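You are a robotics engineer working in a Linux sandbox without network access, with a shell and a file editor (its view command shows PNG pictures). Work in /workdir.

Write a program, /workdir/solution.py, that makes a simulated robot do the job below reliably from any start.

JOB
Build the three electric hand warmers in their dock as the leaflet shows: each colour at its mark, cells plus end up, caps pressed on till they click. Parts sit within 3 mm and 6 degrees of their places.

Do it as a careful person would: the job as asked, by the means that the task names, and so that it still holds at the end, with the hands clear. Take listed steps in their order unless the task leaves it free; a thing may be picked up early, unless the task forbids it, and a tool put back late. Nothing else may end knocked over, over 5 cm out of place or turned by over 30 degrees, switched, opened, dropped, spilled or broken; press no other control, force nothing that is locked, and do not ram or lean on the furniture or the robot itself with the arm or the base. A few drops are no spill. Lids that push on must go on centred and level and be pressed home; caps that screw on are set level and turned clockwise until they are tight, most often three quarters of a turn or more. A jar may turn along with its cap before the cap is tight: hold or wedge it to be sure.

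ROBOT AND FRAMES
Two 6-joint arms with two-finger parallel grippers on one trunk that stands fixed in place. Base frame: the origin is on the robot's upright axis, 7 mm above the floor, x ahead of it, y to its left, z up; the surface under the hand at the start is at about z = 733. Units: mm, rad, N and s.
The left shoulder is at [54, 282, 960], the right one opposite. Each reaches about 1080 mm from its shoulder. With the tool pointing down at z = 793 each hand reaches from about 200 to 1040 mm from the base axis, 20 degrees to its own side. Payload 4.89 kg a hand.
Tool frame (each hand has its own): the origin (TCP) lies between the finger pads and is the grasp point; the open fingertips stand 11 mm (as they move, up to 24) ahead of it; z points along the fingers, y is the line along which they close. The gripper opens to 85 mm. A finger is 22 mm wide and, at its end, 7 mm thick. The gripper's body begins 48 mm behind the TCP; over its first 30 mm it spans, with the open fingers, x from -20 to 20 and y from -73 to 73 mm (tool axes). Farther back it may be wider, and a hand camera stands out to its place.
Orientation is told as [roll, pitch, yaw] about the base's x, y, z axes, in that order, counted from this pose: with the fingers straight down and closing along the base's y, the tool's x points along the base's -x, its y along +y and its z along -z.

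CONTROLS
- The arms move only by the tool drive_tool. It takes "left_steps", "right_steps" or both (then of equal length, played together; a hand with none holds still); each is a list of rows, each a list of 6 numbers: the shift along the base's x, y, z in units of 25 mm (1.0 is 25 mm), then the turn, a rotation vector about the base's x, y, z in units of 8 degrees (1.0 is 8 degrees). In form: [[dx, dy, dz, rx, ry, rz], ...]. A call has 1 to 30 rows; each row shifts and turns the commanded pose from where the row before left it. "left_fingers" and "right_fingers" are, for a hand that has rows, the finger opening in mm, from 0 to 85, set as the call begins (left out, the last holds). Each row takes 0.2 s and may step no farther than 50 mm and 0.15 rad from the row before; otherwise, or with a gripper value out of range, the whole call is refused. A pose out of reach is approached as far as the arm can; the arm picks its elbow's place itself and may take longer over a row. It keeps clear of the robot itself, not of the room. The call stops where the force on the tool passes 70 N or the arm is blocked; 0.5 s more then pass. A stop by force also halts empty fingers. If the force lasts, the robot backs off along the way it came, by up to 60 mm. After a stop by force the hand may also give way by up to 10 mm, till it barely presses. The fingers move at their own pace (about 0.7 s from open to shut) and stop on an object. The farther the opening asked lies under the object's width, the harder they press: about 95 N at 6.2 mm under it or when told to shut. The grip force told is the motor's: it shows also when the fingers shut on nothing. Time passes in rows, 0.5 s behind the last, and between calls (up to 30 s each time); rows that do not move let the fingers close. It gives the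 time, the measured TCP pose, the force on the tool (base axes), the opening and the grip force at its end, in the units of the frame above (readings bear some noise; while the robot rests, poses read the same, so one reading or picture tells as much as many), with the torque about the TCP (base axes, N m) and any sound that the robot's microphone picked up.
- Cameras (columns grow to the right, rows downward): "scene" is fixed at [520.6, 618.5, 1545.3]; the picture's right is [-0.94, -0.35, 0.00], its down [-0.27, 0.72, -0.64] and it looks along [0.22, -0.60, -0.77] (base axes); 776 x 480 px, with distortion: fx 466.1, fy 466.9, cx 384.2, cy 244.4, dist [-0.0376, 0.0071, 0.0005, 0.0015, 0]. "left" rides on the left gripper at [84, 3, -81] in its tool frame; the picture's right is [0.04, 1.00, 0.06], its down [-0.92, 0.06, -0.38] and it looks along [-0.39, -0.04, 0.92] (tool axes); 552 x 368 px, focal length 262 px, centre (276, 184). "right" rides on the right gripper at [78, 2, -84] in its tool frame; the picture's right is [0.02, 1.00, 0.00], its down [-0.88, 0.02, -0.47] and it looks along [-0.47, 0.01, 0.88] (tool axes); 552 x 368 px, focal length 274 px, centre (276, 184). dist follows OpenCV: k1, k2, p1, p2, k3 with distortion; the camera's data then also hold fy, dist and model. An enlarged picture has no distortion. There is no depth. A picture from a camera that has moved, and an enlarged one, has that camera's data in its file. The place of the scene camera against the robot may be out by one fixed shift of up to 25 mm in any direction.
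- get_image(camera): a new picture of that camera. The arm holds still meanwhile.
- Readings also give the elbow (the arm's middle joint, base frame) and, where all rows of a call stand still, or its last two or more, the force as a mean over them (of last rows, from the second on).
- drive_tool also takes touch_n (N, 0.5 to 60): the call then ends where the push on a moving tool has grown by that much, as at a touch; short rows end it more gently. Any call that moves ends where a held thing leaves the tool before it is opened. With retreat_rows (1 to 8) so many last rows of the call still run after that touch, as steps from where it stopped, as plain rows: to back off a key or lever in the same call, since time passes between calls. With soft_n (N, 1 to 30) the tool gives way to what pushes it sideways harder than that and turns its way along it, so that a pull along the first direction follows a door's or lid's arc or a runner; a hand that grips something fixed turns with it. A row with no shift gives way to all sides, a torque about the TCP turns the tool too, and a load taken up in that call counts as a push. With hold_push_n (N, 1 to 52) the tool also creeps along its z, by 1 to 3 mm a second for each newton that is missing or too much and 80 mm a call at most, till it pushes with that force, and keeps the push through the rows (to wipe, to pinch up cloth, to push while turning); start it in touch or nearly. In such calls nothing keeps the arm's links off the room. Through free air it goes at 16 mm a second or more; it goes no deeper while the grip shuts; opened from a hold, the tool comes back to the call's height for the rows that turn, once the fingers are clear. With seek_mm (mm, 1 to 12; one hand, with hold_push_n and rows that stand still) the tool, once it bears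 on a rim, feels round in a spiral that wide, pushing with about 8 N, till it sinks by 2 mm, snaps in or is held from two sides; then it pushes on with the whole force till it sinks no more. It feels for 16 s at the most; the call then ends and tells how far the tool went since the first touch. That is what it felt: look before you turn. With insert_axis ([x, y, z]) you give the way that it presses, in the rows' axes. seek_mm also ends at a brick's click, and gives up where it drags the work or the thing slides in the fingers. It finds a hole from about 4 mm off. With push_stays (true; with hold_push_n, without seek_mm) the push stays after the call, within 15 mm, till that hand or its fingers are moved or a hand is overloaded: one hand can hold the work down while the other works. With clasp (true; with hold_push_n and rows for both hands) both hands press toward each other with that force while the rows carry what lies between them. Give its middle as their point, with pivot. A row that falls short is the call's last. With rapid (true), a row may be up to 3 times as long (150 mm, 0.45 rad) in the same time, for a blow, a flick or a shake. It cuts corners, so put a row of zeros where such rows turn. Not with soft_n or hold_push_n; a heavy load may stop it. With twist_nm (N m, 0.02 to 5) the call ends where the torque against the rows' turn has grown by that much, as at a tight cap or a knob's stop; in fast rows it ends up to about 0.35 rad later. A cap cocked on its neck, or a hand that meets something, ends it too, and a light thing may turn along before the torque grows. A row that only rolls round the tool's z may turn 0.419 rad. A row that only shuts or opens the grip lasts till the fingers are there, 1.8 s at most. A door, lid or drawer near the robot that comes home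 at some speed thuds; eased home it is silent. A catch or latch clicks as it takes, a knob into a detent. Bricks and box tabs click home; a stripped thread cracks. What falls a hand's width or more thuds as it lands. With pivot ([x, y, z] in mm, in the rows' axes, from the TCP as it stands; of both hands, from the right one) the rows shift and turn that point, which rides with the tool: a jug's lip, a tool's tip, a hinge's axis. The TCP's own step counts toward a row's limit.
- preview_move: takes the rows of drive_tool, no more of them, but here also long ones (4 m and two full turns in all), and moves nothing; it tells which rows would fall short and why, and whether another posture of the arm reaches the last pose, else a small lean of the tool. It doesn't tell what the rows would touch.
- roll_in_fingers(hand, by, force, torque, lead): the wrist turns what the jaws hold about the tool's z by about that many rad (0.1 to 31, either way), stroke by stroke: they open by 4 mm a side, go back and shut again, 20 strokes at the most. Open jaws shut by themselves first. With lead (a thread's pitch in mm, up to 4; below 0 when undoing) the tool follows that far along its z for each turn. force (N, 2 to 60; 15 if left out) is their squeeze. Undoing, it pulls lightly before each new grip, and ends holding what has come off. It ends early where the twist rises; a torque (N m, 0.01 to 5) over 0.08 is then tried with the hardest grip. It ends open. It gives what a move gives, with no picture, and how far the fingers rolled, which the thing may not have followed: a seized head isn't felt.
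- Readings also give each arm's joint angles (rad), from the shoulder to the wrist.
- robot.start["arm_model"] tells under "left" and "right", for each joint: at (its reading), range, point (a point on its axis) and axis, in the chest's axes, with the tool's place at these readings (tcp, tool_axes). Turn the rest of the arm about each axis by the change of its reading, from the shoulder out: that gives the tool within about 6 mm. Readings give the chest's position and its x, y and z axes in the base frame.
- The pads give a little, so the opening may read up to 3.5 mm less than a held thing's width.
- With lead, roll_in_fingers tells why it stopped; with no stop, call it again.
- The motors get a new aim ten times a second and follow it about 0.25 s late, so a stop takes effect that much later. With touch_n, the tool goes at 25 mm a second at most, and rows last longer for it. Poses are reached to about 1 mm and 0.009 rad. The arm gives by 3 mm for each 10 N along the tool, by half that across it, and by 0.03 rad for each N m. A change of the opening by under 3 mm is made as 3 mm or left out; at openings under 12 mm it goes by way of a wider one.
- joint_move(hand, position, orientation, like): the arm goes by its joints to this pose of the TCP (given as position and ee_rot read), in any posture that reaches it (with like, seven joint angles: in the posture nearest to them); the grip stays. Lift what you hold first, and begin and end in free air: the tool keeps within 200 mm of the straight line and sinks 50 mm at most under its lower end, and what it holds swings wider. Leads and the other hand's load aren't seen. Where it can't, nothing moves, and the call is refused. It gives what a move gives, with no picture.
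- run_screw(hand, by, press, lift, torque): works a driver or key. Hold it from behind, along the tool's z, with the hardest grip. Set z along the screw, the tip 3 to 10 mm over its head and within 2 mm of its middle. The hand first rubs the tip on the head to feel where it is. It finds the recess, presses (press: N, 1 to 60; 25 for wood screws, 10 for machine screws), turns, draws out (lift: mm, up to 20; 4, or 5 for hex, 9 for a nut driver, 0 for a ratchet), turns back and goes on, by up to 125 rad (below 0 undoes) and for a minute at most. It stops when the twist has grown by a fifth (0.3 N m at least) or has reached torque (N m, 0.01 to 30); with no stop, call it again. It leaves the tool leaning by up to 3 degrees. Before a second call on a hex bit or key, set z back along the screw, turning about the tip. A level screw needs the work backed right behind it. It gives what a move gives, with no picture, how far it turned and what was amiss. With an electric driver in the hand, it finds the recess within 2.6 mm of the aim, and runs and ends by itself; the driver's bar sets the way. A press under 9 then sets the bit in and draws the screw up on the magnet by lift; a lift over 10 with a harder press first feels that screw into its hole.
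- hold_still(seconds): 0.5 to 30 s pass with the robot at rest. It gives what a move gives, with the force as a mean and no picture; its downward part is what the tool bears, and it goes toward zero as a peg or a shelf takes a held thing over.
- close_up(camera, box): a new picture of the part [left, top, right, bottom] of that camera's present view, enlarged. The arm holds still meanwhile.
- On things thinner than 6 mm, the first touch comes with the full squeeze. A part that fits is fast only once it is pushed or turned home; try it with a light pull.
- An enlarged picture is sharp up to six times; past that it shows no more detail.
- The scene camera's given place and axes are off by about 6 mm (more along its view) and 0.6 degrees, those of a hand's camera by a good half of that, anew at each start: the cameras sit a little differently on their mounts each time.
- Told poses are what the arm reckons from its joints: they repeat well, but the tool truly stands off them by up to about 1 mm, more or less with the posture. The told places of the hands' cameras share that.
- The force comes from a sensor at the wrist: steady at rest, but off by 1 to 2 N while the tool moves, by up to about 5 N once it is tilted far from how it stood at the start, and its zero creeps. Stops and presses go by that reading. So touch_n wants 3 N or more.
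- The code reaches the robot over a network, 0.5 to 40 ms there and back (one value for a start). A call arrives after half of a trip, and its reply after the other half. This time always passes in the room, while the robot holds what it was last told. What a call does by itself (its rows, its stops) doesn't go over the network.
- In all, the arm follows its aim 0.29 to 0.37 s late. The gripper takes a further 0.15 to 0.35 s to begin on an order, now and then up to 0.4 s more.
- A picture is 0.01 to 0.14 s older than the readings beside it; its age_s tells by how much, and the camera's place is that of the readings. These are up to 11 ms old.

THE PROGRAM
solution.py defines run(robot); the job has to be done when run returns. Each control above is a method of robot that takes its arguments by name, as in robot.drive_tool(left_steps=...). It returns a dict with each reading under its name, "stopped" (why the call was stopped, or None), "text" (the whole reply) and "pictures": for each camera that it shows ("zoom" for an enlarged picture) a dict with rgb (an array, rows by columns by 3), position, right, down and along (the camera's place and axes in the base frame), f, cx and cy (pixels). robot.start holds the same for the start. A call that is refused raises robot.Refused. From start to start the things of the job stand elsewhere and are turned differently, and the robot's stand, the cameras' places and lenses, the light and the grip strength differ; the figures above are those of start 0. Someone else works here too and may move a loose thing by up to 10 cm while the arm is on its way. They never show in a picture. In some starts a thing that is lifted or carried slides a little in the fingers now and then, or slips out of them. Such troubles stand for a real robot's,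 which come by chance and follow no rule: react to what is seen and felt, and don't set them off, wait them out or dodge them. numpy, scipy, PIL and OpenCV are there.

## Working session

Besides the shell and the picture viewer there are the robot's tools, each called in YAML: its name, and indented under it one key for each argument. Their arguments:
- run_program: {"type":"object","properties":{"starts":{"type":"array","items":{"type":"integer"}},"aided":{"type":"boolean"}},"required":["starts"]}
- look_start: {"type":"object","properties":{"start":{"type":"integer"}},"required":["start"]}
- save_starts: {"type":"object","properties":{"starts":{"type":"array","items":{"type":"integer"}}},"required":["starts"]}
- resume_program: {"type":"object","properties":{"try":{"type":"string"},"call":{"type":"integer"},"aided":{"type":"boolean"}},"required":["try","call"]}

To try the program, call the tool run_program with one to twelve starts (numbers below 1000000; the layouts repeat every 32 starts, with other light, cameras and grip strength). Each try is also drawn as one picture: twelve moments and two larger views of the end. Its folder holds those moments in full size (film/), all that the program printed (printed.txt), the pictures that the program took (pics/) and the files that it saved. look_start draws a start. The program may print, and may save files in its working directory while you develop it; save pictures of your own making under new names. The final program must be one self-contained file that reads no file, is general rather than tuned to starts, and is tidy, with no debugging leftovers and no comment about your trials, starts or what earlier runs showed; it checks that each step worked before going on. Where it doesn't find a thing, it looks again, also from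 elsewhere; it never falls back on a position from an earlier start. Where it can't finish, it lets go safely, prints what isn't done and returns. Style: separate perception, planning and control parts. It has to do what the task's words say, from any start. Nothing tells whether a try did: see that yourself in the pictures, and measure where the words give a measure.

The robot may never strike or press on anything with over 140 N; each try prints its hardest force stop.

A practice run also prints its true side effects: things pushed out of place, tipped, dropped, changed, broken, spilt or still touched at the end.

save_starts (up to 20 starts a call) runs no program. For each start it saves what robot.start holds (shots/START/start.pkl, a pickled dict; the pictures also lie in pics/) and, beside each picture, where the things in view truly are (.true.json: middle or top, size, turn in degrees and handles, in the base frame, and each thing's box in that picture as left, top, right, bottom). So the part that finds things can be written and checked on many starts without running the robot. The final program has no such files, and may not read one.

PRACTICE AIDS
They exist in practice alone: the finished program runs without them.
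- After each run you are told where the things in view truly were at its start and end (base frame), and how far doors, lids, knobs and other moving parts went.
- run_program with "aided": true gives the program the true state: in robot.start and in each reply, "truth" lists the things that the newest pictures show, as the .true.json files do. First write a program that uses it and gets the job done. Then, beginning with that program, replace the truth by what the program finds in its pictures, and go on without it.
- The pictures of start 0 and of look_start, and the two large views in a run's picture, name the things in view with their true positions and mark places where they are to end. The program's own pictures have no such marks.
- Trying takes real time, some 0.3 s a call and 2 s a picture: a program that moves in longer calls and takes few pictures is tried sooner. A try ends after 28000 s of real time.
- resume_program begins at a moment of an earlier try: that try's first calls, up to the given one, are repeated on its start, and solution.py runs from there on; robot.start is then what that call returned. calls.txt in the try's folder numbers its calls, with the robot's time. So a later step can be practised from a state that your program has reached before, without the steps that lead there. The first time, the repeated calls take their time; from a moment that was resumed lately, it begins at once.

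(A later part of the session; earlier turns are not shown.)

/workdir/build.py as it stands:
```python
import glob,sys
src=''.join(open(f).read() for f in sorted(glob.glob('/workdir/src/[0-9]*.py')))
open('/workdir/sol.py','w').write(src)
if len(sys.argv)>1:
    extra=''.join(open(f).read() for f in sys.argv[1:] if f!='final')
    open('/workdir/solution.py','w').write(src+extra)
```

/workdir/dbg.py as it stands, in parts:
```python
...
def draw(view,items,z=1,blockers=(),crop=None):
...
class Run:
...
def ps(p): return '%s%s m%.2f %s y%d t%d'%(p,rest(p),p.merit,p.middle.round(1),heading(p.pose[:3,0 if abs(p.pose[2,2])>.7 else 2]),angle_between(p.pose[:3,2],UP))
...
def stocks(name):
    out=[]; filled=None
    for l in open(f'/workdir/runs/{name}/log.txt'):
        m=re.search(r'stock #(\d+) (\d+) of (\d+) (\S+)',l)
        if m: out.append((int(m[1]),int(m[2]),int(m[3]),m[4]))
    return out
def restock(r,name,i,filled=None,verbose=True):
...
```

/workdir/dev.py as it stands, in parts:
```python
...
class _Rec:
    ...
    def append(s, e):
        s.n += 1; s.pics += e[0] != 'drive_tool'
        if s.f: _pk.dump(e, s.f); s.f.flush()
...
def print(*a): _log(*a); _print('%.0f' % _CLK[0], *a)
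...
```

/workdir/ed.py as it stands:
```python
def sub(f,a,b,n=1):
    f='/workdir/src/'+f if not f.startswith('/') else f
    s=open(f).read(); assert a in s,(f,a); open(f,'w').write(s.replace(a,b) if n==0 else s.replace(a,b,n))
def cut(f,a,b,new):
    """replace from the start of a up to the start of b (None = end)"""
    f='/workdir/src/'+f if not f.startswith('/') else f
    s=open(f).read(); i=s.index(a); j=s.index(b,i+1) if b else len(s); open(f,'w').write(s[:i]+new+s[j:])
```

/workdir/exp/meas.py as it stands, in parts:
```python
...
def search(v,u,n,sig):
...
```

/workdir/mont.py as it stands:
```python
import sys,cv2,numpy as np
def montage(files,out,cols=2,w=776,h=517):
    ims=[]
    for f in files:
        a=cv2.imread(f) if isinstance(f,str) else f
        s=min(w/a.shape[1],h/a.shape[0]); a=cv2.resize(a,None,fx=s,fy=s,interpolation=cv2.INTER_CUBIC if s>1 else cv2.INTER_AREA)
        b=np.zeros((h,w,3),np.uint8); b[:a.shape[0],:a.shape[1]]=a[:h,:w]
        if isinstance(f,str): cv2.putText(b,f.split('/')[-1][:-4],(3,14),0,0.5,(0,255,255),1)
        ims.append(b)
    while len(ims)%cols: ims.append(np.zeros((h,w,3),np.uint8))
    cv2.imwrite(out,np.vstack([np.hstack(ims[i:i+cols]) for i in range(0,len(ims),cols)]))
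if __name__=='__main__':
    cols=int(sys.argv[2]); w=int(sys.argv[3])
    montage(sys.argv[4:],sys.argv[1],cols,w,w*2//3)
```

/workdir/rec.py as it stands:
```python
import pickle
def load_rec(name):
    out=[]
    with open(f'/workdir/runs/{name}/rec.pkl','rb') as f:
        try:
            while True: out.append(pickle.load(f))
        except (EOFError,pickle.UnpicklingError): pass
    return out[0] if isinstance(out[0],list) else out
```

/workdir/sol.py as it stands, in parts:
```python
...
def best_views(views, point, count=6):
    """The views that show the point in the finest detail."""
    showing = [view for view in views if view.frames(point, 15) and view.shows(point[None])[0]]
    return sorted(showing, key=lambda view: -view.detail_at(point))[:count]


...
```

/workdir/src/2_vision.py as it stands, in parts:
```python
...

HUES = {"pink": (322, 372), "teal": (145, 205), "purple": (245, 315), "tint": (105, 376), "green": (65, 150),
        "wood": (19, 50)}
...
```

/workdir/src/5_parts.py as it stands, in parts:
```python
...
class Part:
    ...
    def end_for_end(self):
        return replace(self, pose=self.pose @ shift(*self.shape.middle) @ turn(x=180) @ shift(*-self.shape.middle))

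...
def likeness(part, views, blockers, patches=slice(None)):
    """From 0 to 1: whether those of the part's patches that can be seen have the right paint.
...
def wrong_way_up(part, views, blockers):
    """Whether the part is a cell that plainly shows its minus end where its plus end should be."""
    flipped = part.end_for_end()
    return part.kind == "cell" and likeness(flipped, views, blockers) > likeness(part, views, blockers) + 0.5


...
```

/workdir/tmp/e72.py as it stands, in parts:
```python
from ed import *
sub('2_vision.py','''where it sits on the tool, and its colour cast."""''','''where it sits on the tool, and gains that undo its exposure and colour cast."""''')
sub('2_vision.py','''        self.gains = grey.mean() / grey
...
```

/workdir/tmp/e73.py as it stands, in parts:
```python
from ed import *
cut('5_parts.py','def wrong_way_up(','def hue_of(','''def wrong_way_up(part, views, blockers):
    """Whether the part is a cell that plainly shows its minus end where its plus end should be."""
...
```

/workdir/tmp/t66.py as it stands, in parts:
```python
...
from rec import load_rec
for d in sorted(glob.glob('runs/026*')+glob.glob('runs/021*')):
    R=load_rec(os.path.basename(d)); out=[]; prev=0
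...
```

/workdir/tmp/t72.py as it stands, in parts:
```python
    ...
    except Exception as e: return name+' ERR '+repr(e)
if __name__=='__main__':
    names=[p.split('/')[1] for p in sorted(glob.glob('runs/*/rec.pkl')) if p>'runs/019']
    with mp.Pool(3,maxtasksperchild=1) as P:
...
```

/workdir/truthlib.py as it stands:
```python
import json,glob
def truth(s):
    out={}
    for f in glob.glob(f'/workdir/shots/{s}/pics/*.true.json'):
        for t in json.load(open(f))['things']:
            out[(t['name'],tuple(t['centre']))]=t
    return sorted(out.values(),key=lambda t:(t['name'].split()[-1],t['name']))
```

```bash
cd /workdir && cat > tmp/t73.py <<'E'
from dbg import *
import glob,multiprocessing as mp
def one(name):
    try:
        r=Run(name); out={}; cur=None
        for l in open(f'runs/{name}/log.txt'):
            m=re.search(r"MOVE #\d+ \('(cell|\w+ )",l)
            if m: cur=m[1].strip()
            elif 'MOVE' in l: cur=None
            m=re.search(r'fit #(\d+) \w+ 1 ',l)
            if m and cur in('cell','teal') and int(m[1]) in r.V:
                v=r.V[int(m[1])]; hsv=cv2.cvtColor(cv2.GaussianBlur((v.rgb*v.camera.gains).astype(np.float32),(0,0),1),cv2.COLOR_RGB2HSV)[120:250,236:316].reshape(-1,3)
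                h=hsv[(hsv[:,1]>.3)&(hsv[:,0]>70)&(hsv[:,0]<220)&(hsv[:,2]>30),0]
                out.setdefault(cur,[]).extend(h[::5]); cur=None
        return name+' '+' '.join(f'{k} {np.percentile(out[k],[5,50,95]).round().astype(int)}' for k in ('cell','teal') if len(out.get(k,[])))
    except Exception as e: return name+' ERR '+repr(e)
if __name__=='__main__':
    names=list({p.split('/')[1].split('_')[1]:p.split('/')[1] for p in sorted(glob.glob('runs/*/rec.pkl')) if p>'runs/019' and '025_' not in p}.values())
    with mp.Pool(2,maxtasksperchild=1) as P:
        for s in P.imap(one,names): print(s,flush=True)
E
timeout 560 ./py tmp/t73.py
```

```text
020_start40 cell [ 90 139 148] teal [120 187 189]
019_start44 cell [ 75 103 126] teal [105 184 192]
019_start45 cell [ 87 120 135] teal [114 183 184]
020_start46 teal [137 158 182]
019_start47 cell [ 77 123 134] teal [127 170 174]
020_start48 cell [ 78 120 128] teal [125 170 175]
020_start33 cell [ 77 105 134] teal [100 129 172]
020_start39 cell [ 77 113 128] teal [132 165 178]
020_start42 cell [ 80 122 137] teal [111 185 189]
021_start65 cell [ 77 112 127] teal [151 184 185]
021_start66 cell [ 76 100 121] teal [130 178 180]
021_start70 cell [ 74 100 129] teal [137 183 186]
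026_start71 cell [ 75  95 129] teal [118 172 182]
021_start73 cell [ 77 102 130] teal [145 170 176]
021_start75 cell [ 79 105 123] teal [106 171 174]
026_start115 cell [ 74 101 131] teal [146 181 190]
026_start136 cell [ 80 112 127] teal [108 170 171]
026_start140 cell [ 76 102 125] teal [117 179 181]
026_start169 cell [ 76 113 135] teal [157 177 182]
026_start170 cell [ 81 118 138] teal [175 183 184]
027_start110 cell [ 76 106 149] teal [158 192 198]
027_start130 cell [ 80 117 133] teal [177 180 184]
027_start147 cell [ 75 106 143] teal [148 191 206]
027_start162 cell [ 77 101 130] teal [118 174 185]
027_start168 teal [117 173 177]
027_start97 cell [ 77 114 127] teal [160 168 170]
028_start194 cell [ 79 108 128] teal [179 183 184]
028_start197 cell [ 77 109 136] teal [143 176 187]
028_start200 cell [ 78 108 130] teal [111 166 170]
028_start205 cell [ 81 116 132] teal [171 180 182]
028_start207 cell [ 80 139 154] teal [131 191 194]
028_start209 cell [ 74  98 124] teal [126 186 190]
```

```bash
cd /workdir && cat > tmp/e74.py <<'E'
from ed import *
sub('2_vision.py','"green": (65, 150)','"green": (65, 162)')
sub('5_parts.py','''    """Whether the part is a cell that plainly shows its minus end where its plus end should be."""
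    flipped = part.end_for_end()
    return part.kind == "cell" and likeness(flipped, views, blockers) > likeness(part, views, blockers) + 0.5
''','''    """Whether the part is a standing cell that plainly shows its minus end where its plus end should be."""
    right, wrong = (likeness(guess, views, blockers, slice(1, None)) for guess in (part, part.end_for_end()))
    return part.kind == "cell" and wrong > right + 0.5
''')
E
./py tmp/e74.py; grep -n green src/*.py; cat > tmp/t75.py <<'E'
from dbg import *
import glob,multiprocessing as mp,io,contextlib
def one(name):
    out=[]
    try:
        r=Run(name); S=stocks(name)
        for i,s in enumerate(S):
            if i==0 or i>4: continue
            b=restock(r,name,i,verbose=False)
            cells=[p.merit for p in b.loose if p.kind=='cell']
            out.append(f'{name} {i} was {s[1]}/{s[2]} now {len(b.loose)} '+('cells>=%.2f '%min(cells) if cells else '')+str([ps(p) for p in b.loose if p.merit<.62 or p.tipped]))
    except Exception as e: out.append(name+' ERR '+repr(e))
    return '\n'.join(out)
if __name__=='__main__':
    names=[p.split('/')[1] for p in sorted(glob.glob('runs/*/rec.pkl')) if p>'runs/026']+['020_start40','021_start75','021_start73']
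    with mp.Pool(2,maxtasksperchild=1) as P:
        for s in P.imap(one,names): print(s,flush=True)
E
./py tmp/t75.py > tmp/t75.txt 2>&1; cat tmp/t75.txt
```

```text
src/1_models.py:193:                      [("green", AROUND, [circle(18.15, z) for z in (22, 34, 46, 58)]),
src/1_models.py:194:                       ("not green", TOP, [circle(8, 65.2)]), ("green", BOTTOM, [circle(8, 0)])], scale),
src/2_vision.py:7:HUES = {"pink": (322, 372), "teal": (145, 205), "purple": (245, 315), "tint": (105, 376), "green": (65, 162),
src/2_vision.py:128:        images["not pale"], images["not green"] = 1 - images["pale"], 1 - images["green"]
src/5_parts.py:145:    PAINTS = ("tint", "green", "dark")
Still running in the background as job /tmp/bash_jobs.1000/15addd538e10 (pid 11198).
```

```bash
cd /workdir && cat src/4_room.py; cat stress.py
```

```text
# ======================================================================================
# Perception: the table seen from above, and what stands in the way on it
# ======================================================================================

class Grid:
    """Square cells over a stretch of the table; rows run along x, columns along y."""

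    def __init__(self, low, high, step):
        self.low, self.step = np.array(low, float), step
        self.shape = tuple(int(n) for n in np.ceil((np.array(high) - self.low) / step))

    def cells(self, points):
        """Row and column of the cell under each point; beyond the border, of the nearest cell."""
        index = np.rint((np.asarray(points)[..., :2] - self.low) / self.step).astype(int)
        return index[..., 0].clip(0, self.shape[0] - 1), index[..., 1].clip(0, self.shape[1] - 1)

    def places(self, rows, columns):
        return self.low + self.step * np.stack([rows, columns], -1)

    def filled(self, image, points, value):
        """The image, with the value drawn over the convex outline of the points."""
        sixteenths = np.rint((points[:, 1::-1] - self.low[::-1]) / self.step * 16).astype(np.int32)
        return cv2.fillConvexPoly(image, cv2.convexHull(sixteenths), float(value), shift=4)

    def lay(self, view, image, z):
        """An image of the view, as it falls on the level z."""
        lens = np.array([[view.focal, 0, view.centre[0]], [0, view.focal, view.centre[1]], [0, 0, 1]])
        level = np.c_[[0, self.step, 0], [self.step, 0, 0], np.r_[self.low, z] - view.eye]
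        return cv2.warpPerspective(image, lens @ view.pose[:3, :3].T @ level, self.shape[::-1],
                                   flags=cv2.INTER_LINEAR | cv2.WARP_INVERSE_MAP)


WORKSPACE = ((350, -900), (1250, 750))
TRAY_FLOOR = 6.0
TRAY_RIM = 11.2
RIM_WIDTH = 4.2
SOCKET_HEIGHT = 22.0
LEAFLET_WIDTH, LEAFLET_DEPTH, LEAFLET_SLOPE = 405.0, 170.0, 61.0


def disc(radius):
    return cv2.getStructuringElement(cv2.MORPH_ELLIPSE, (2 * round(radius) + 1,) * 2)


def best_rectangle(places, worth):
    """The corners of the rectangle that takes in most of the places' worth."""
    options = []
    for angle in np.arange(0, 90, 0.5):
        axes = turn(z=angle)[:2, :2]
        ends, gain = [], 0
        for along in (places @ axes).T:
            order = along.argsort()
            sums = worth[order].cumsum()
            ends.append(along[order[[sums.argmin(), sums.argmax()]]])
            gain += np.ptp(sums)
        options.append((gain, np.c_[ends[0][[0, 1, 1, 0]], ends[1][[0, 0, 1, 1]]] @ axes.T))
    return max(options, key=lambda option: option[0])[1]


def find_trays(views, z):
    """The four corners of each wooden tray."""
    grid = Grid(*WORKSPACE, 3)
    wood, pale = (sum(grid.lay(view, view.paint(paint) * view.clear_of(), z) for view in views)
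                  for paint in ("wood", "pale"))
    worth = wood / (wood + pale + 0.4) - 0.5
    wooden = cv2.morphologyEx((worth > 0).astype(np.uint8), cv2.MORPH_OPEN, disc(2))
    trays = []
    for contour in cv2.findContours(wooden, cv2.RETR_EXTERNAL, cv2.CHAIN_APPROX_SIMPLE)[0]:
        size = np.multiply(cv2.minAreaRect(contour)[1], grid.step)
        if 120 < size.min() and size.max() < 420:
            near = cv2.dilate(cv2.fillConvexPoly(0 * wooden, cv2.convexHull(contour), 1), disc(4)) > 0
            trays.append(best_rectangle(grid.places(*np.nonzero(near)), worth[near]))
    return trays


def fit_rims(views, tray, table):
    """The tray's corners, once each side is moved onto the edges of its rim."""
    fitted = tray.copy()
    for ends in ([k - 1, k] for k in range(4)):
        first, last = corners = np.c_[tray[ends], [table, table]]
        top = ring(np.linalg.norm(last - first) - 30, RIM_WIDTH, 0, TRAY_RIM, y=RIM_WIDTH / 2)
        pose = shift(*(first + last) / 2) @ turn(z=heading(last - first))
        seen, support = fit_pose(Shape([solid(top, top * [1, 1, 0])], [top]), pose, best_views(views, pose[:3, 3]),
                                 [0, 4, 0, 0, 0, 1], frame=pose, reaches=(12, 4, 2))
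        fitted[ends] += (support > 0.35) * (apply(seen @ inverse(pose), corners) - corners)[:, :2]
    return fitted


def find_sockets(views, tray, table, scale):
    """The top outlines of the six sockets for cells, if this tray has them."""
    places = [(x * scale, y * scale) for x in (10, 80) for y in (-72.5, 2.5, 77.5)]
    outer, inner = ([ring(size * scale, size * scale, 2.5, SOCKET_HEIGHT, *place) for place in places]
                    for size in (27.5, 21.5))
    shape = Shape([solid(top, top * [1, 1, 0.3]) for top in outer], outer + inner)
    middle = np.r_[tray.mean(0), table]
    views = best_views(views, middle)
    fits = [fit_pose(shape, shift(*middle) @ turn(z=heading(tray[1] - tray[0]) + quarter), views, [3, 3, 0.5, 0, 0, 1])
            for quarter in (0, 90, 180, 270)]
    pose, support = max(fits, key=lambda fit: fit[1])
    return [apply(pose, top) for top in outer] if support > 0.22 else []


def clutter(view, known, table):
    """Two images: where the view shows something other than bare table, and where it can tell.

    It cannot tell behind the gripper and in front of known things, given by their corners.
    """
    telling = cv2.erode(view.clear_of(known), disc(4))
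    tones = cv2.GaussianBlur(view.tones, (0, 0), 0.8)
    detail = np.linalg.norm(tones - cv2.GaussianBlur(tones, (0, 0), 2.0), axis=2)
    busy = (detail > 2.0 + 2 * np.percentile(detail, 35)) | (view.paint("pale") < 0.02)
    busy = cv2.morphologyEx(busy * telling, cv2.MORPH_OPEN, np.ones((2, 2)))
    busy = cv2.morphologyEx(busy, cv2.MORPH_CLOSE, disc(25 * view.focal / (view.eye[2] - table)))
    return np.dstack([busy * telling, telling]).astype(np.float32)


def table_top(grid, bare, known):
    """The cells that the table covers, short of its very edge: the rectangle of its bare cells and known things."""
    worth = grid.filled(np.full(grid.shape, -0.4, np.float32), grid.places(*np.nonzero(bare)), 0.05) + 0.55 * bare
    for corners in known:
        grid.filled(worth, corners, 0.6)
    rows, columns = np.indices(grid.shape)[:, ::2, ::2].reshape(2, -1)
    corners = best_rectangle(grid.places(rows, columns), worth[rows, columns])
    return grid.filled(np.zeros(grid.shape, np.uint8), corners + 15 * unit(corners.mean(0) - corners), 1) > 0


def find_obstacles(views, grid, table, known, leaflet):
    """Top outlines of the things that are not among the known ones, the table's bare cells, and all its cells.

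    A cell counts as taken from the table up to the first level through which several views see bare table.
    """
    images = [clutter(view, known + [solid(*leaflet)] if leaflet else known, table) for view in views]

    def votes(z):
        return cv2.split(sum(grid.lay(view, image, table + z) for view, image in zip(views, images)))

    busy, telling = votes(5)
    bare = largest_patch(ndimage.binary_opening(busy < 0.5 * telling - 0.5, disc(2)))
    top = table_top(grid, bare, known)
    standing = ndimage.binary_opening(top & (busy > 0.7 * telling) & (telling > 1.5), np.ones((3, 3)))
    heights = np.zeros(grid.shape, np.float32)
    for z in range(15, 260, 10):
        busy, telling = votes(z)
        standing &= telling - busy < 0.7 + 0.25 * telling
        heights[standing] = z + 10

    obstacles = []
    labels, count = ndimage.label(ndimage.binary_dilation(heights > 0, disc(2)))
    for label in range(1, count + 1):
        cells = np.argwhere((labels == label) & (heights > 0))
        tiles = (cells - cells.min(0)) * grid.step // 160 @ [100, 1]
        for piece in (cells[tiles == tile] for tile in np.unique(tiles)):
            if len(piece) * grid.step ** 2 > 200:
                height = np.percentile(heights[tuple(piece.T)], 90)
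                obstacles.append(np.c_[grid.places(*piece.T), np.full(len(piece), table + height)])
    return obstacles, bare, top


def largest_patch(cells):
    labels = ndimage.label(cells)[0]
    return labels == np.bincount(labels.ravel(), minlength=2)[1:].argmax() + 1


def fine_print(view):
    """The small light and dark marks in the picture, away from the gripper."""
    marks = cv2.GaussianBlur(view.tones, (0, 0), 1.5) - cv2.GaussianBlur(view.tones, (0, 0), 5)
    return marks[..., 0].clip(-12, 12) * cv2.erode(view.clear_of(), disc(8))


def leaflet_foot(views, dock, table):
    """The pose of the leaflet's lower edge, or None.

    The leaflet leans back behind the dock, in the plane where the views agree on its print.
    """
    grid = Grid((10, -400), (170, 400), 4)
    views = best_views(views, np.r_[dock[:2, 3] + [210, 0], table + 50], 10)
    prints = [fine_print(view) for view in views]

    def agreement(foot):
        flatten = inverse(foot @ turn(y=-LEAFLET_SLOPE))
        laid = np.reshape([grid.lay(view.moved(flatten), image, 0) for view, image in zip(views, prints)],
                          (-1, *grid.shape))
        return (laid.sum(0) ** 2 - (laid ** 2).sum(0)).mean(0)

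    feet = [shift(dock[0, 3] + x, dock[1, 3], table) @ turn(z=yaw) for x in range(60, 300, 4) for yaw in range(-30, 31)]
    profiles = np.array([agreement(foot) for foot in feet])
    scores = profiles.mean(1)
    if scores.max() <= 4 * scores.std():
        return None
    printed = ndimage.gaussian_filter1d(ramp(profiles[scores.argmax()], 0, scores.max()), 3)
    middle = ndimage.uniform_filter1d(printed, round(0.9 * LEAFLET_WIDTH / grid.step), mode="constant").argmax()
    return feet[scores.argmax()] @ shift(y=grid.places(0, middle)[1])


def find_leaflet(views, dock, table):
    """The top outlines of steps that cover the leaflet, which is placed by its border and its ruled lines."""
    foot = leaflet_foot(views, dock, table)
    if foot is None:
        return []
    views, fits = best_views(views, apply(foot, [30, 0, 50]), 10), []
    for width in LEAFLET_WIDTH * np.linspace(0.94, 1.06, 7):
        slope = turn(y=-LEAFLET_SLOPE) @ shift(0.35 * width)
        sheet, back, *rules = (apply(slope, ring(0.7 * width, share * width, 0, z))
                               for share, z in ((1, 0), (1, -1), (0.485, 0), (0.002, 0)))
        fits.append((width, *fit_pose(Shape([solid(sheet, back)], rules), foot, views, [2, 20, 0, 0, 0, 0.5],
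                                      frame=foot, reaches=(50, 15, 5))))
    width, foot, _ = max(fits, key=lambda fit: fit[2])
    rise = np.tan(np.radians(LEAFLET_SLOPE))
    return [apply(foot, ring(LEAFLET_DEPTH - x, width + 20, 0, rise * (x + 6), (LEAFLET_DEPTH + x) / 2))
            for x in range(-3, 155, 3)]

# ---- stress harness: drops parts on purpose ----
_cross = Job.cross; _DROPS = []; _RNG = []
def _dropping(job, arm, goal, fingers=None):
    if not _RNG: _RNG.append(np.random.default_rng(int(job.robot.start['pictures']['scene']['rgb'].sum()) + SEED))
    rng = _RNG[0]
    if arm.load and job.progress() not in _DROPS and len(_DROPS) < MOST and rng.random() < CHANCE[arm.load.kind]:
        _DROPS.append(job.progress())
        poses = Terrain(job.bench).path(arm.side, arm.aim, goal, arm.opening, arm.load)
        k = rng.integers(1, len(poses) - 2); up = shift(z=rng.uniform(0, 25))
        arm.go([up @ p for p in poses[:k]], 25.0)
        lost = arm.carried(); arm.load = None
        _log('DROP', _ps(lost), 'at', k, 'of', len(poses))
        arm.go([up @ p for p in poses[k:k + 2]], 40.0, fingers=arm.opening + 3.5)
        raise Setback(f"the {lost} was dropped on purpose")
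    if arm.load: _DROPS_OK.add(job.progress())
    return _cross(job, arm, goal, fingers)
_DROPS_OK = set()
Job.cross = _dropping
SEED, MOST, CHANCE = 2, 4, dict(core=.25, shell=.3, cell=.2, bridge=.35, cap=.5)
```

```bash
cd /workdir && cut -c1-250 tmp/t75.txt
```

```text
026_start115 1 was 18/18 now 18 cells>=0.76 []
026_start136 1 was 18/18 now 18 cells>=0.69 []
026_start136 2 was 7/7 now 7 cells>=0.94 ['cellB m0.94 [ 800.2 -273.1  755.4] y131 t88']
026_start140 1 was 18/18 now 18 cells>=0.86 []
026_start169 1 was 18/18 now 18 cells>=0.83 []
026_start169 2 was 16/16 now 16 cells>=0.82 []
026_start169 3 was 4/4 now 4 []
026_start170 1 was 18/18 now 18 cells>=0.73 []
026_start170 2 was 15/15 now 15 cells>=0.76 []
026_start71 1 was 18/18 now 18 cells>=0.77 []
026_start71 2 was 2/2 now 2 []
027_start110 1 was 18/18 now 18 cells>=0.73 []
027_start110 2 was 16/16 now 16 cells>=0.77 ['pink coreB m0.85 [998.1  71.9 746.5] y18 t92']
027_start110 3 was 14/14 now 14 cells>=0.77 ['teal shellB m0.93 [786.2  79.6 747.6] y3 t90']
027_start110 4 was 13/13 now 13 cells>=0.77 ['teal shellB m0.92 [650.6 109.3 747.7] y169 t88']
027_start130 1 was 18/18 now 18 cells>=0.67 []
027_start130 2 was 11/11 now 11 cells>=0.63 ['cellB m0.74 [ 816.5 -217.2  750.3] y28 t89']
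027_start130 3 was 3/3 now 3 ['purple capB m0.81 [661.1 194.8 749.8] y9 t89']
027_start147 1 was 18/18 now 18 cells>=0.62 []
027_start147 2 was 13/13 now 13 cells>=0.57 ['cellU m0.57 [ 895.3 -232.7  769.7] y99 t2']
027_start147 3 was 11/11 now 11 cells>=0.64 []
027_start147 4 was 6/6 now 6 []
027_start162 1 was 18/18 now 18 cells>=0.77 []
027_start162 2 was 13/13 now 13 cells>=0.76 []
027_start162 3 was 7/7 now 7 cells>=0.90 ['cellB m0.90 [924.4 -83.9 745.5] y-161 t90']
027_start162 4 was 7/7 now 7 cells>=0.90 ['cellB m0.90 [996.4 -47.7 745.8] y-153 t89']
027_start168 1 was 18/18 now 18 cells>=0.83 []
027_start168 2 was 18/18 now 18 cells>=0.82 []
027_start168 3 was 16/16 now 16 cells>=0.84 ['purple coreB m0.81 [771.2 184.7 759.9] y178 t89']
027_start168 4 was 14/15 now 15 cells>=0.84 ['teal shellN m0.81 [814.   56.1 801.1] y133 t72']
027_start97 1 was 18/18 now 18 cells>=0.65 []
027_start97 2 was 18/18 now 18 cells>=0.68 ['pink coreB m0.68 [831.2  91.6 783.4] y19 t75']
027_start97 3 was 17/17 now 17 cells>=0.68 ['pink coreB m0.66 [514.8  55.6 761.7] y0 t93']
027_start97 4 was 14/14 now 14 cells>=0.68 ['teal shellB m0.85 [699.9 228.9 767.9] y-88 t89']
028_start194 1 was 18/18 now 18 cells>=0.72 []
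028_start194 2 was 13/13 now 13 cells>=0.71 []
028_start197 1 was 18/18 now 18 cells>=0.82 []
028_start200 1 was 18/18 now 18 cells>=0.90 []
028_start205 1 was 18/18 now 18 cells>=0.76 []
028_start205 2 was 6/6 now 6 []
028_start205 3 was 2/2 now 2 []
028_start207 1 was 18/18 now 18 cells>=0.76 []
028_start207 2 was 13/13 now 13 cells>=0.77 ['purple shellB m0.90 [950.7 183.9 756. ] y-54 t89']
028_start207 3 was 12/12 now 12 cells>=0.77 ['cellN m0.86 [ 748.7 -315.2  750.8] y93 t102']
028_start207 4 was 7/7 now 7 cells>=0.68 ['cellN m0.68 [ 600.4 -252.5  744. ] y0 t87']
028_start209 1 was 18/18 now 18 cells>=0.80 []
028_start209 2 was 13/13 now 13 cells>=0.81 []
020_start40 1 was 18/18 now 18 cells>=0.84 []
020_start40 2 was 18/18 now 18 cells>=0.83 []
020_start40 3 was 11/11 now 11 cells>=0.83 ['cellB m0.93 [ 801.2 -257.7  755.7] y-138 t90']
020_start40 4 was 10/10 now 10 cells>=0.89 ['cellB m0.91 [ 801.3 -257.6  755.6] y-138 t89', 'cellD m0.91 [870.5  -2.5 796.6] y10 t162']
021_start75 1 was 18/18 now 18 cells>=0.76 []
021_start73 1 was 18/18 now 18 cells>=0.74 []
```

```bash
cd /workdir && grep -n -E "stock|DROP|Setback|cell[BND]" runs/020_start40/log.txt | cut -c1-200; cat > tmp/t76.py <<'E'
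from dbg import *
name='020_start40'
r=Run(name); b=restock(r,name,4)
p=[p for p in b.loose if p.tipped==2][0]
montage([draw(v,[(p.shape,p.pose)],2,crop=(p.middle,55)) for v in best_views(r.all,p.middle,3)],'tmp/m.png',3,480,320)
E
./py tmp/t76.py
```

```text
2:  70.8 stock #71 0 of 18 000000000000000000 
6: 109.2 stock #123 18 of 18 000000000000000000 
28: 129.2 DROP pink coreU m0.80 [849.7 402.4 796.4] y166 t0 at 2 of 13
29: 130.6 Setback: the pink core was dropped on purpose.
31: 234.7 stock #248 18 of 18 000000000000000000 
138: 432.4 DROP cellU m0.84 [ 831.2 -247.9  877.4] y72 t0 at 4 of 15
140: 433.8 Setback: the cell was dropped on purpose.
142: 546.7 stock #471 11 of 11 111111100000000000 
147:   cellB m0.91 [ 801.2 -257.6  755.7] y-48 t90
171: 593.9 DROP cellU m0.82 [915.5 -72.  864.8] y70 t0 at 11 of 14
172: 595.6 Setback: the cell was dropped on purpose.
174: 711.4 stock #602 10 of 10 111111101000000000 
177:   cellB m0.91 [ 801.3 -257.6  755.7] y131 t89
178:   cellD m0.88 [870.6  -2.5 796.6] y99 t162
186: 711.4 MOVE #602 ('cellD m0.88 [870.6  -2.5 796.6] y99 t162', 'right', 'cost 31.7 w 17.9 tilt 111', array([530.7, -72. , 748.1])) cpu 5.9
205: 789.8 DROP cellU m0.90 [815.3 -24.2 878.4] y9 t0 at 10 of 15
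207: 791.0 Setback: the cell was dropped on purpose.
209: 942.7 stock #756 9 of 9 111111101001000000 
210:   cellB m0.97 [ 801.5 -257.7  755.4] y130 t89
211:   cellB m0.91 [768.  -64.6 749. ] y119 t89
212:   cellB m0.89 [563.2 -75.5 749. ] y-91 t89
220: 942.7 MOVE #756 ('cellB m0.91 [768.  -64.6 749. ] y119 t89', 'right', 'cost 8.4 w 17.9 tilt 50', 'cell of the purple warmer') cpu 5.5
237: 981.1 MOVE #772 ('cellB m0.89 [563.2 -75.5 749. ] y-91 t89', 'right', 'cost 10.3 w 17.9 tilt 50', 'cell of the pink warmer') cpu 5.4
239: 999.7 DROP cellN m0.89 [664.   -7.6 809.5] y-40 t57 at 10 of 21
240:1001.0 Setback: the cell was dropped on purpose.
242:1134.4 stock #887 8 of 8 111111101011000000 
243:   cellB m0.95 [ 801.4 -257.8  755.5] y130 t89
244:   cellB m0.89 [719.6  28.9 749.6] y-56 t88
252:1134.4 MOVE #887 ('cellB m0.95 [ 801.4 -257.8  755.5] y130 t89', 'right', 'cost 24.5 w 17.9 tilt 90', array([604.2,  62.2, 748.1])) cpu 5.3
256:1171.1 MOVE #902 ('cellB m0.91 [581.7  40.6 749. ] y135 t90', 'right', 'cost 12.9 w 17.9 tilt 50', 'cell of the teal warmer') cpu 5.5
279:1216.3 MOVE #928 ('cellB m0.89 [719.6  28.9 749.6] y-56 t88', 'right', 'cost 24.4 w 17.9 tilt 90', array([538.7, -96. , 748.1])) cpu 4.6
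284:1242.8 MOVE #942 ('cellB m0.84 [569.8 -99.9 748.4] y-89 t89', 'right', 'cost 12.8 w 17.9 tilt 50', 'cell of the pink warmer') cpu 4.6
323:1338.4 DROP bridgeU m0.89 [870.1 -72.2 861.9] y120 t4 at 17 of 21
324:1339.7 Setback: the bridge was dropped on purpose.
326:1435.5 stock #1080 4 of 4 111111111111110000 
020_start40 4 resting_candidates 43 short 10 -> 10 of 10 9.7s | odd: ['cellB m0.91 [ 801.3 -257.6  755.7] y-138 t89', 'cellD m0.89 [870.6  -2.4 796.5] y13 t162'] | spare: []
```

View /workdir/tmp/m.png

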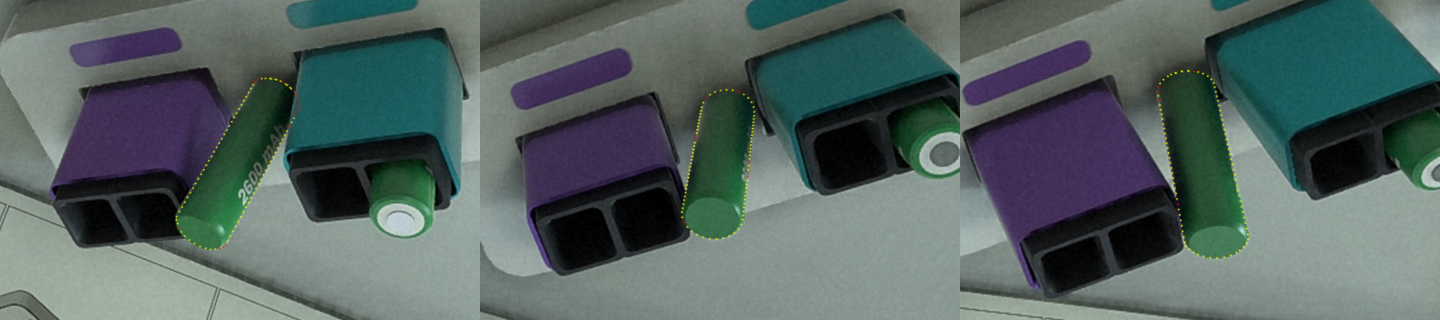

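```bash
cd /workdir && python3 build.py final && wc -l solution.py && python3 -m py_compile solution.py && (python3 -m pyflakes solution.py 2>&1 | head -3); python3 tmp/unused.py; awk 'length>120 {print FNR": "$0}' solution.py; grep -n -E "open\(|pickle|truth|print\(|imwrite|TODO|debug|trial|\bstart [0-9]" solution.py; md5sum solution.py
```

```text
2208 solution.py
python3.13: No module named pyflakes
unused def run
unused local __init__ level
unused local __init__ level
undefined top self
741:def fine_print(view):
754:    prints = [fine_print(view) for view in views]
2137:            print(f"The {seat} is pressed fully down, but no click was heard.")
2197:                print(f"Setback: {setback}.")
2208:    print("Not done: " + ", ".join(job.undone()) + "." if job.undone() else "All three warmers are built.")
c283b8e8111eca23aa0e4145b60d683f  solution.py
```

run_program:
  starts: [20,21,22,23,24,25]

```text
start 20: the program ran to its end; ended at 641 s after 434 calls; force stops 0; side effects: none; picture: runs/029_start20/film.png
truly, at the start (base frame, mm): pink heater core middle [803.0, 354.0, 784.0], turned 8.0 degrees; pink metal shell middle [853.0, 422.0, 774.0], turned -130.0 degrees; rechargeable cell middle [911.0, -95.0, 784.0], turned 133.0 degrees; rechargeable cell middle [903.0, -215.0, 784.0], turned -130.0 degrees; contact bridge middle [641.0, -202.0, 753.0], turned 108.0 degrees; teal heater core middle [870.0, 333.0, 784.0], turned 176.0 degrees; teal metal shell middle [770.0, 500.0, 774.0], turned -113.0 degrees; rechargeable cell middle [972.0, -242.0, 784.0], turned -3.0 degrees; rechargeable cell middle [866.0, -107.0, 784.0], turned -137.0 degrees; contact bridge middle [643.0, -106.0, 753.0], turned 1.0 degrees;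 purple heater core middle [848.0, 498.0, 784.0], turned 148.0 degrees; purple metal shell middle [768.0, 403.0, 774.0], turned -150.0 degrees; rechargeable cell middle [834.0, -145.0, 784.0], turned 154.0 degrees; rechargeable cell middle [875.0, -256.0, 784.0], turned 24.0 degrees; contact bridge middle [750.0, -179.0, 759.0], turned 78.0 degrees; pink warmer cap middle [676.0, 413.0, 769.0], turned -97.0 degrees
truly, at the end (base frame, mm): pink heater core middle [754.0, 172.0, 792.0], turned -34.0 degrees; pink metal shell middle [754.0, 172.0, 796.0], turned -33.0 degrees; teal heater core middle [826.0, 126.0, 792.0], turned 147.0 degrees; teal metal shell middle [826.0, 126.0, 796.0], turned -33.0 degrees; purple heater core middle [896.0, 79.0, 792.0], turned 147.0 degrees; purple metal shell middle [896.0, 79.0, 796.0], turned 147.0 degrees; pink warmer cap middle [754.0, 172.0, 835.0], turned 146.0 degrees; teal warmer cap middle [826.0, 126.0, 835.0], turned 147.0 degrees; purple warmer cap middle [896.0, 79.0, 835.0], turned -33.0 degrees; pen pot middle [452.0, 620.0, 795.0], turned 38.0 degrees
All three warmers are built.

start 21: the program ran to its end; ended at 684 s after 448 calls; force stops 0; side effects: none; picture: runs/029_start21/film.png
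truly, at the start (base frame, mm): pink heater core middle [774.0, 488.0, 784.0], turned 72.0 degrees; pink metal shell middle [729.0, 580.0, 775.0], turned 180.0 degrees; rechargeable cell middle [894.0, -68.0, 784.0], turned 180.0 degrees; rechargeable cell middle [995.0, -57.0, 779.0], turned -37.0 degrees; contact bridge middle [793.0, -87.0, 760.0], turned 69.0 degrees; teal heater core middle [806.0, 419.0, 784.0], turned 107.0 degrees; teal metal shell middle [659.0, 559.0, 777.0], turned 144.0 degrees; rechargeable cell middle [1025.0, -174.0, 779.0], turned 149.0 degrees; rechargeable cell middle [858.0, -63.0, 784.0], turned -13.0 degrees; contact bridge middle [657.0, -95.0, 754.0], turned -131.0 degrees; purple heater core middle [661.0, 414.0, 784.0], turned 95.0 degrees; purple metal shell middle [773.0, 389.0, 777.0], turned 126.0 degrees; rechargeable cell middle [853.0, -133.0, 784.0], turned 179.0 degrees; rechargeable cell middle [878.0, -184.0, 784.0], turned -72.0 degrees; contact bridge middle [717.0, -196.0, 754.0], turned 103.0 degrees; pink warmer cap middle [455.0, 522.0, 763.0], turned -151.0 degrees
truly, at the end (base frame, mm): pink heater core middle [784.0, 274.0, 792.0], turned -76.0 degrees; pink metal shell middle [784.0, 274.0, 796.0], turned 104.0 degrees; rechargeable cell middle [821.0, 124.0, 806.0], turned -138.0 degrees; rechargeable cell middle [786.0, 264.0, 806.0], turned 19.0 degrees; contact bridge middle [824.0, 113.0, 837.0], turned 104.0 degrees; teal heater core middle [803.0, 194.0, 792.0], turned 105.0 degrees; teal metal shell middle [803.0, 194.0, 796.0], turned 104.0 degrees; rechargeable cell middle [781.0, 284.0, 806.0], turned 6.0 degrees; contact bridge middle [803.0, 193.0, 837.0], turned 105.0 degrees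; purple heater core middle [823.0, 114.0, 792.0], turned -76.0 degrees; purple metal shell middle [823.0, 113.0, 796.0], turned 104.0 degrees; pink warmer cap middle [784.0, 274.0, 834.0], turned 104.0 degrees; teal warmer cap middle [803.0, 194.0, 834.0], turned 105.0 degrees; purple warmer cap middle [823.0, 114.0, 834.0], turned -76.0 degrees; warmer parts tray middle [712.0, 474.0, 752.0], turned -73.0 degrees; glue stick middle [622.0, 175.0, 795.0], turned 2.0 degrees
All three warmers are built.

start 22: the program ran to its end; ended at 1109 s after 753 calls; force stops 0; side effects: none; picture: runs/029_start22/film.png
truly, at the start (base frame, mm): pink heater core middle [855.0, 385.0, 774.0], turned -61.0 degrees; pink metal shell middle [684.0, 326.0, 765.0], turned -33.0 degrees; rechargeable cell middle [961.0, -252.0, 773.0], turned -35.0 degrees; rechargeable cell middle [938.0, -314.0, 773.0], turned -17.0 degrees; contact bridge middle [800.0, -259.0, 746.0], turned -83.0 degrees; teal heater core middle [870.0, 313.0, 772.0], turned 179.0 degrees; teal metal shell middle [798.0, 363.0, 762.0], turned 71.0 degrees; rechargeable cell middle [999.0, -422.0, 773.0], turned 156.0 degrees; rechargeable cell middle [880.0, -243.0, 773.0], turned 149.0 degrees; contact bridge middle [809.0, -392.0, 746.0], turned 44.0 degrees; purple heater core middle [828.0, 222.0, 772.0], turned 139.0 degrees; purple metal shell middle [769.0, 300.0, 762.0], turned 46.0 degrees; rechargeable cell middle [860.0, -324.0, 773.0], turned -121.0 degrees; rechargeable cell middle [864.0, -384.0, 773.0], turned 126.0 degrees; contact bridge middle [727.0, -408.0, 740.0], turned -137.0 degrees; pink warmer cap middle [778.0, 202.0, 758.0], turned 116.0 degrees
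truly, at the end (base frame, mm): pink heater core middle [866.0, 72.0, 780.0], turned 73.0 degrees; pink metal shell middle [866.0, 72.0, 784.0], turned -107.0 degrees; teal heater core middle [840.0, -12.0, 780.0], turned 73.0 degrees; teal metal shell middle [840.0, -12.0, 784.0], turned 73.0 degrees; contact bridge middle [866.0, 73.0, 828.0], turned 73.0 degrees; purple heater core middle [815.0, -96.0, 780.0], turned 73.0 degrees; purple metal shell middle [815.0, -97.0, 784.0], turned -107.0 degrees; contact bridge middle [815.0, -96.0, 828.0], turned -106.0 degrees; pink warmer cap middle [866.0, 72.0, 825.0], turned -107.0 degrees; teal warmer cap middle [840.0, -12.0, 825.0], turned 73.0 degrees; purple warmer cap middle [815.0, -96.0, 825.0], turned -106.0 degrees; lid middle [600.0, -275.0, 943.0], turned -27.0 degrees; water bottle middle [600.0, -275.0, 839.0], turned -27.0 degrees; pen pot middle [653.0, -571.0, 782.0], turned -161.0 degrees
Setback: the bridge of the pink warmer is not in its place.
Setback: the bridge of the pink warmer is not in its place.
Setback: the bridge of the pink warmer is not in its place.
All three warmers are built.

start 23: the program ran to its end; ended at 659 s after 448 calls; force stops 0; side effects: none; picture: runs/029_start23/film.png
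truly, at the start (base frame, mm): pink heater core middle [746.0, 559.0, 777.0], turned -21.0 degrees; pink metal shell middle [676.0, 613.0, 767.0], turned -26.0 degrees; rechargeable cell middle [995.0, 16.0, 778.0], turned 60.0 degrees; rechargeable cell middle [992.0, -34.0, 778.0], turned 1.0 degrees; contact bridge middle [722.0, -42.0, 746.0], turned -66.0 degrees; teal heater core middle [841.0, 463.0, 777.0], turned 81.0 degrees; teal metal shell middle [682.0, 488.0, 767.0], turned 122.0 degrees; rechargeable cell middle [1028.0, -168.0, 772.0], turned -119.0 degrees; rechargeable cell middle [937.0, 6.0, 778.0], turned -62.0 degrees; contact bridge middle [802.0, -75.0, 752.0], turned 76.0 degrees; purple heater core middle [768.0, 435.0, 777.0], turned -2.0 degrees; purple metal shell middle [818.0, 646.0, 769.0], turned -159.0 degrees; rechargeable cell middle [880.0, -68.0, 778.0], turned -23.0 degrees; rechargeable cell middle [903.0, -132.0, 778.0], turned -133.0 degrees; contact bridge middle [703.0, -119.0, 746.0], turned -67.0 degrees; pink warmer cap middle [488.0, 489.0, 756.0], turned -40.0 degrees
truly, at the end (base frame, mm): pink heater core middle [871.0, 285.0, 785.0], turned 45.0 degrees; pink metal shell middle [871.0, 285.0, 789.0], turned 45.0 degrees; contact bridge middle [871.0, 285.0, 832.0], turned 45.0 degrees; teal heater core middle [810.0, 223.0, 785.0], turned 45.0 degrees; teal metal shell middle [810.0, 224.0, 789.0], turned -135.0 degrees; rechargeable cell middle [878.0, 292.0, 800.0], turned -39.0 degrees; purple heater core middle [749.0, 162.0, 785.0], turned 45.0 degrees; purple metal shell middle [749.0, 162.0, 789.0], turned -134.0 degrees; pink warmer cap middle [871.0, 285.0, 829.0], turned 45.0 degrees; teal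 warmer cap middle [810.0, 223.0, 829.0], turned 45.0 degrees; purple warmer cap middle [749.0, 162.0, 829.0], turned -135.0 degrees; pen pot middle [667.0, -344.0, 788.0], turned 153.0 degrees; warmer parts tray middle [747.0, 528.0, 744.0], turned -75.0 degrees
All three warmers are built.

start 24: the program ran to its end; ended at 819 s after 582 calls; force stops 0; side effects: none; picture: runs/029_start24/film.png
truly, at the start (base frame, mm): pink heater core middle [728.0, 320.0, 773.0], turned -110.0 degrees; pink metal shell middle [834.0, 507.0, 766.0], turned -175.0 degrees; rechargeable cell middle [957.0, -105.0, 773.0], turned 119.0 degrees; rechargeable cell middle [1038.0, -152.0, 768.0], turned 116.0 degrees; contact bridge middle [835.0, -202.0, 750.0], turned 20.0 degrees; teal heater core middle [845.0, 453.0, 773.0], turned -106.0 degrees; teal metal shell middle [677.0, 465.0, 763.0], turned -177.0 degrees; rechargeable cell middle [933.0, -324.0, 768.0], turned 18.0 degrees; rechargeable cell middle [893.0, -119.0, 773.0], turned -12.0 degrees; contact bridge middle [697.0, -120.0, 744.0], turned 146.0 degrees; purple heater core middle [812.0, 391.0, 773.0], turned 47.0 degrees; purple metal shell middle [761.0, 490.0, 763.0], turned -118.0 degrees; rechargeable cell middle [944.0, -145.0, 773.0], turned 105.0 degrees; rechargeable cell middle [958.0, -240.0, 773.0], turned -65.0 degrees; contact bridge middle [746.0, -185.0, 744.0], turned 49.0 degrees; pink warmer cap middle [563.0, 368.0, 753.0], turned -48.0 degrees
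truly, at the end (base frame, mm): pink heater core middle [824.0, 185.0, 780.0], turned 118.0 degrees; pink metal shell middle [824.0, 185.0, 784.0], turned 118.0 degrees; rechargeable cell middle [819.0, 194.0, 794.0], turned 86.0 degrees; rechargeable cell middle [828.0, 176.0, 794.0], turned -174.0 degrees; teal heater core middle [860.0, 115.0, 780.0], turned 118.0 degrees; teal metal shell middle [860.0, 115.0, 784.0], turned 118.0 degrees; contact bridge middle [861.0, 115.0, 823.0], turned 118.0 degrees; purple heater core middle [897.0, 46.0, 780.0], turned -62.0 degrees; purple metal shell middle [897.0, 46.0, 784.0], turned 118.0 degrees; rechargeable cell middle [892.0, 54.0, 794.0], turned 84.0 degrees; pink warmer cap middle [824.0, 185.0, 820.0], turned -63.0 degrees; teal warmer cap middle [860.0, 115.0, 820.0], turned 118.0 degrees; purple warmer cap middle [897.0, 46.0, 820.0], turned -62.0 degrees
Setback: the purple core slipped out of the fingers.
All three warmers are built.

start 25: the program ran to its end; ended at 684 s after 474 calls; force stops 0; side effects: none; picture: runs/029_start25/film.png
truly, at the start (base frame, mm): pink heater core middle [839.0, 198.0, 775.0], turned 83.0 degrees; pink metal shell middle [981.0, 184.0, 765.0], turned -10.0 degrees; rechargeable cell middle [953.0, -353.0, 776.0], turned -53.0 degrees; rechargeable cell middle [1013.0, -400.0, 770.0], turned 89.0 degrees; contact bridge middle [685.0, -367.0, 744.0], turned -80.0 degrees; teal heater core middle [1009.0, 96.0, 778.0], turned -104.0 degrees; teal metal shell middle [962.0, 258.0, 765.0], turned -61.0 degrees; rechargeable cell middle [946.0, -510.0, 776.0], turned -87.0 degrees; rechargeable cell middle [872.0, -330.0, 776.0], turned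 87.0 degrees; contact bridge middle [738.0, -427.0, 754.0], turned 17.0 degrees; purple heater core middle [818.0, 280.0, 775.0], turned 42.0 degrees; purple metal shell middle [906.0, 196.0, 765.0], turned 74.0 degrees; rechargeable cell middle [873.0, -384.0, 776.0], turned -165.0 degrees; rechargeable cell middle [874.0, -485.0, 776.0], turned 16.0 degrees; contact bridge middle [785.0, -303.0, 750.0], turned -162.0 degrees; pink warmer cap middle [893.0, 116.0, 760.0], turned 138.0 degrees
truly, at the end (base frame, mm): pink heater core middle [944.0, -32.0, 784.0], turned 53.0 degrees; pink metal shell middle [944.0, -33.0, 788.0], turned 53.0 degrees; teal heater core middle [891.0, -103.0, 784.0], turned -127.0 degrees; teal metal shell middle [892.0, -103.0, 788.0], turned -127.0 degrees; purple heater core middle [839.0, -173.0, 784.0], turned 53.0 degrees; purple metal shell middle [840.0, -173.0, 788.0], turned 53.0 degrees; pink warmer cap middle [944.0, -32.0, 828.0], turned 53.0 degrees; teal warmer cap middle [891.0, -103.0, 828.0], turned 53.0 degrees; purple warmer cap middle [839.0, -173.0, 828.0], turned 53.0 degrees; mug middle [615.0, 420.0, 784.0], turned -116.0 degrees
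All three warmers are built.
```

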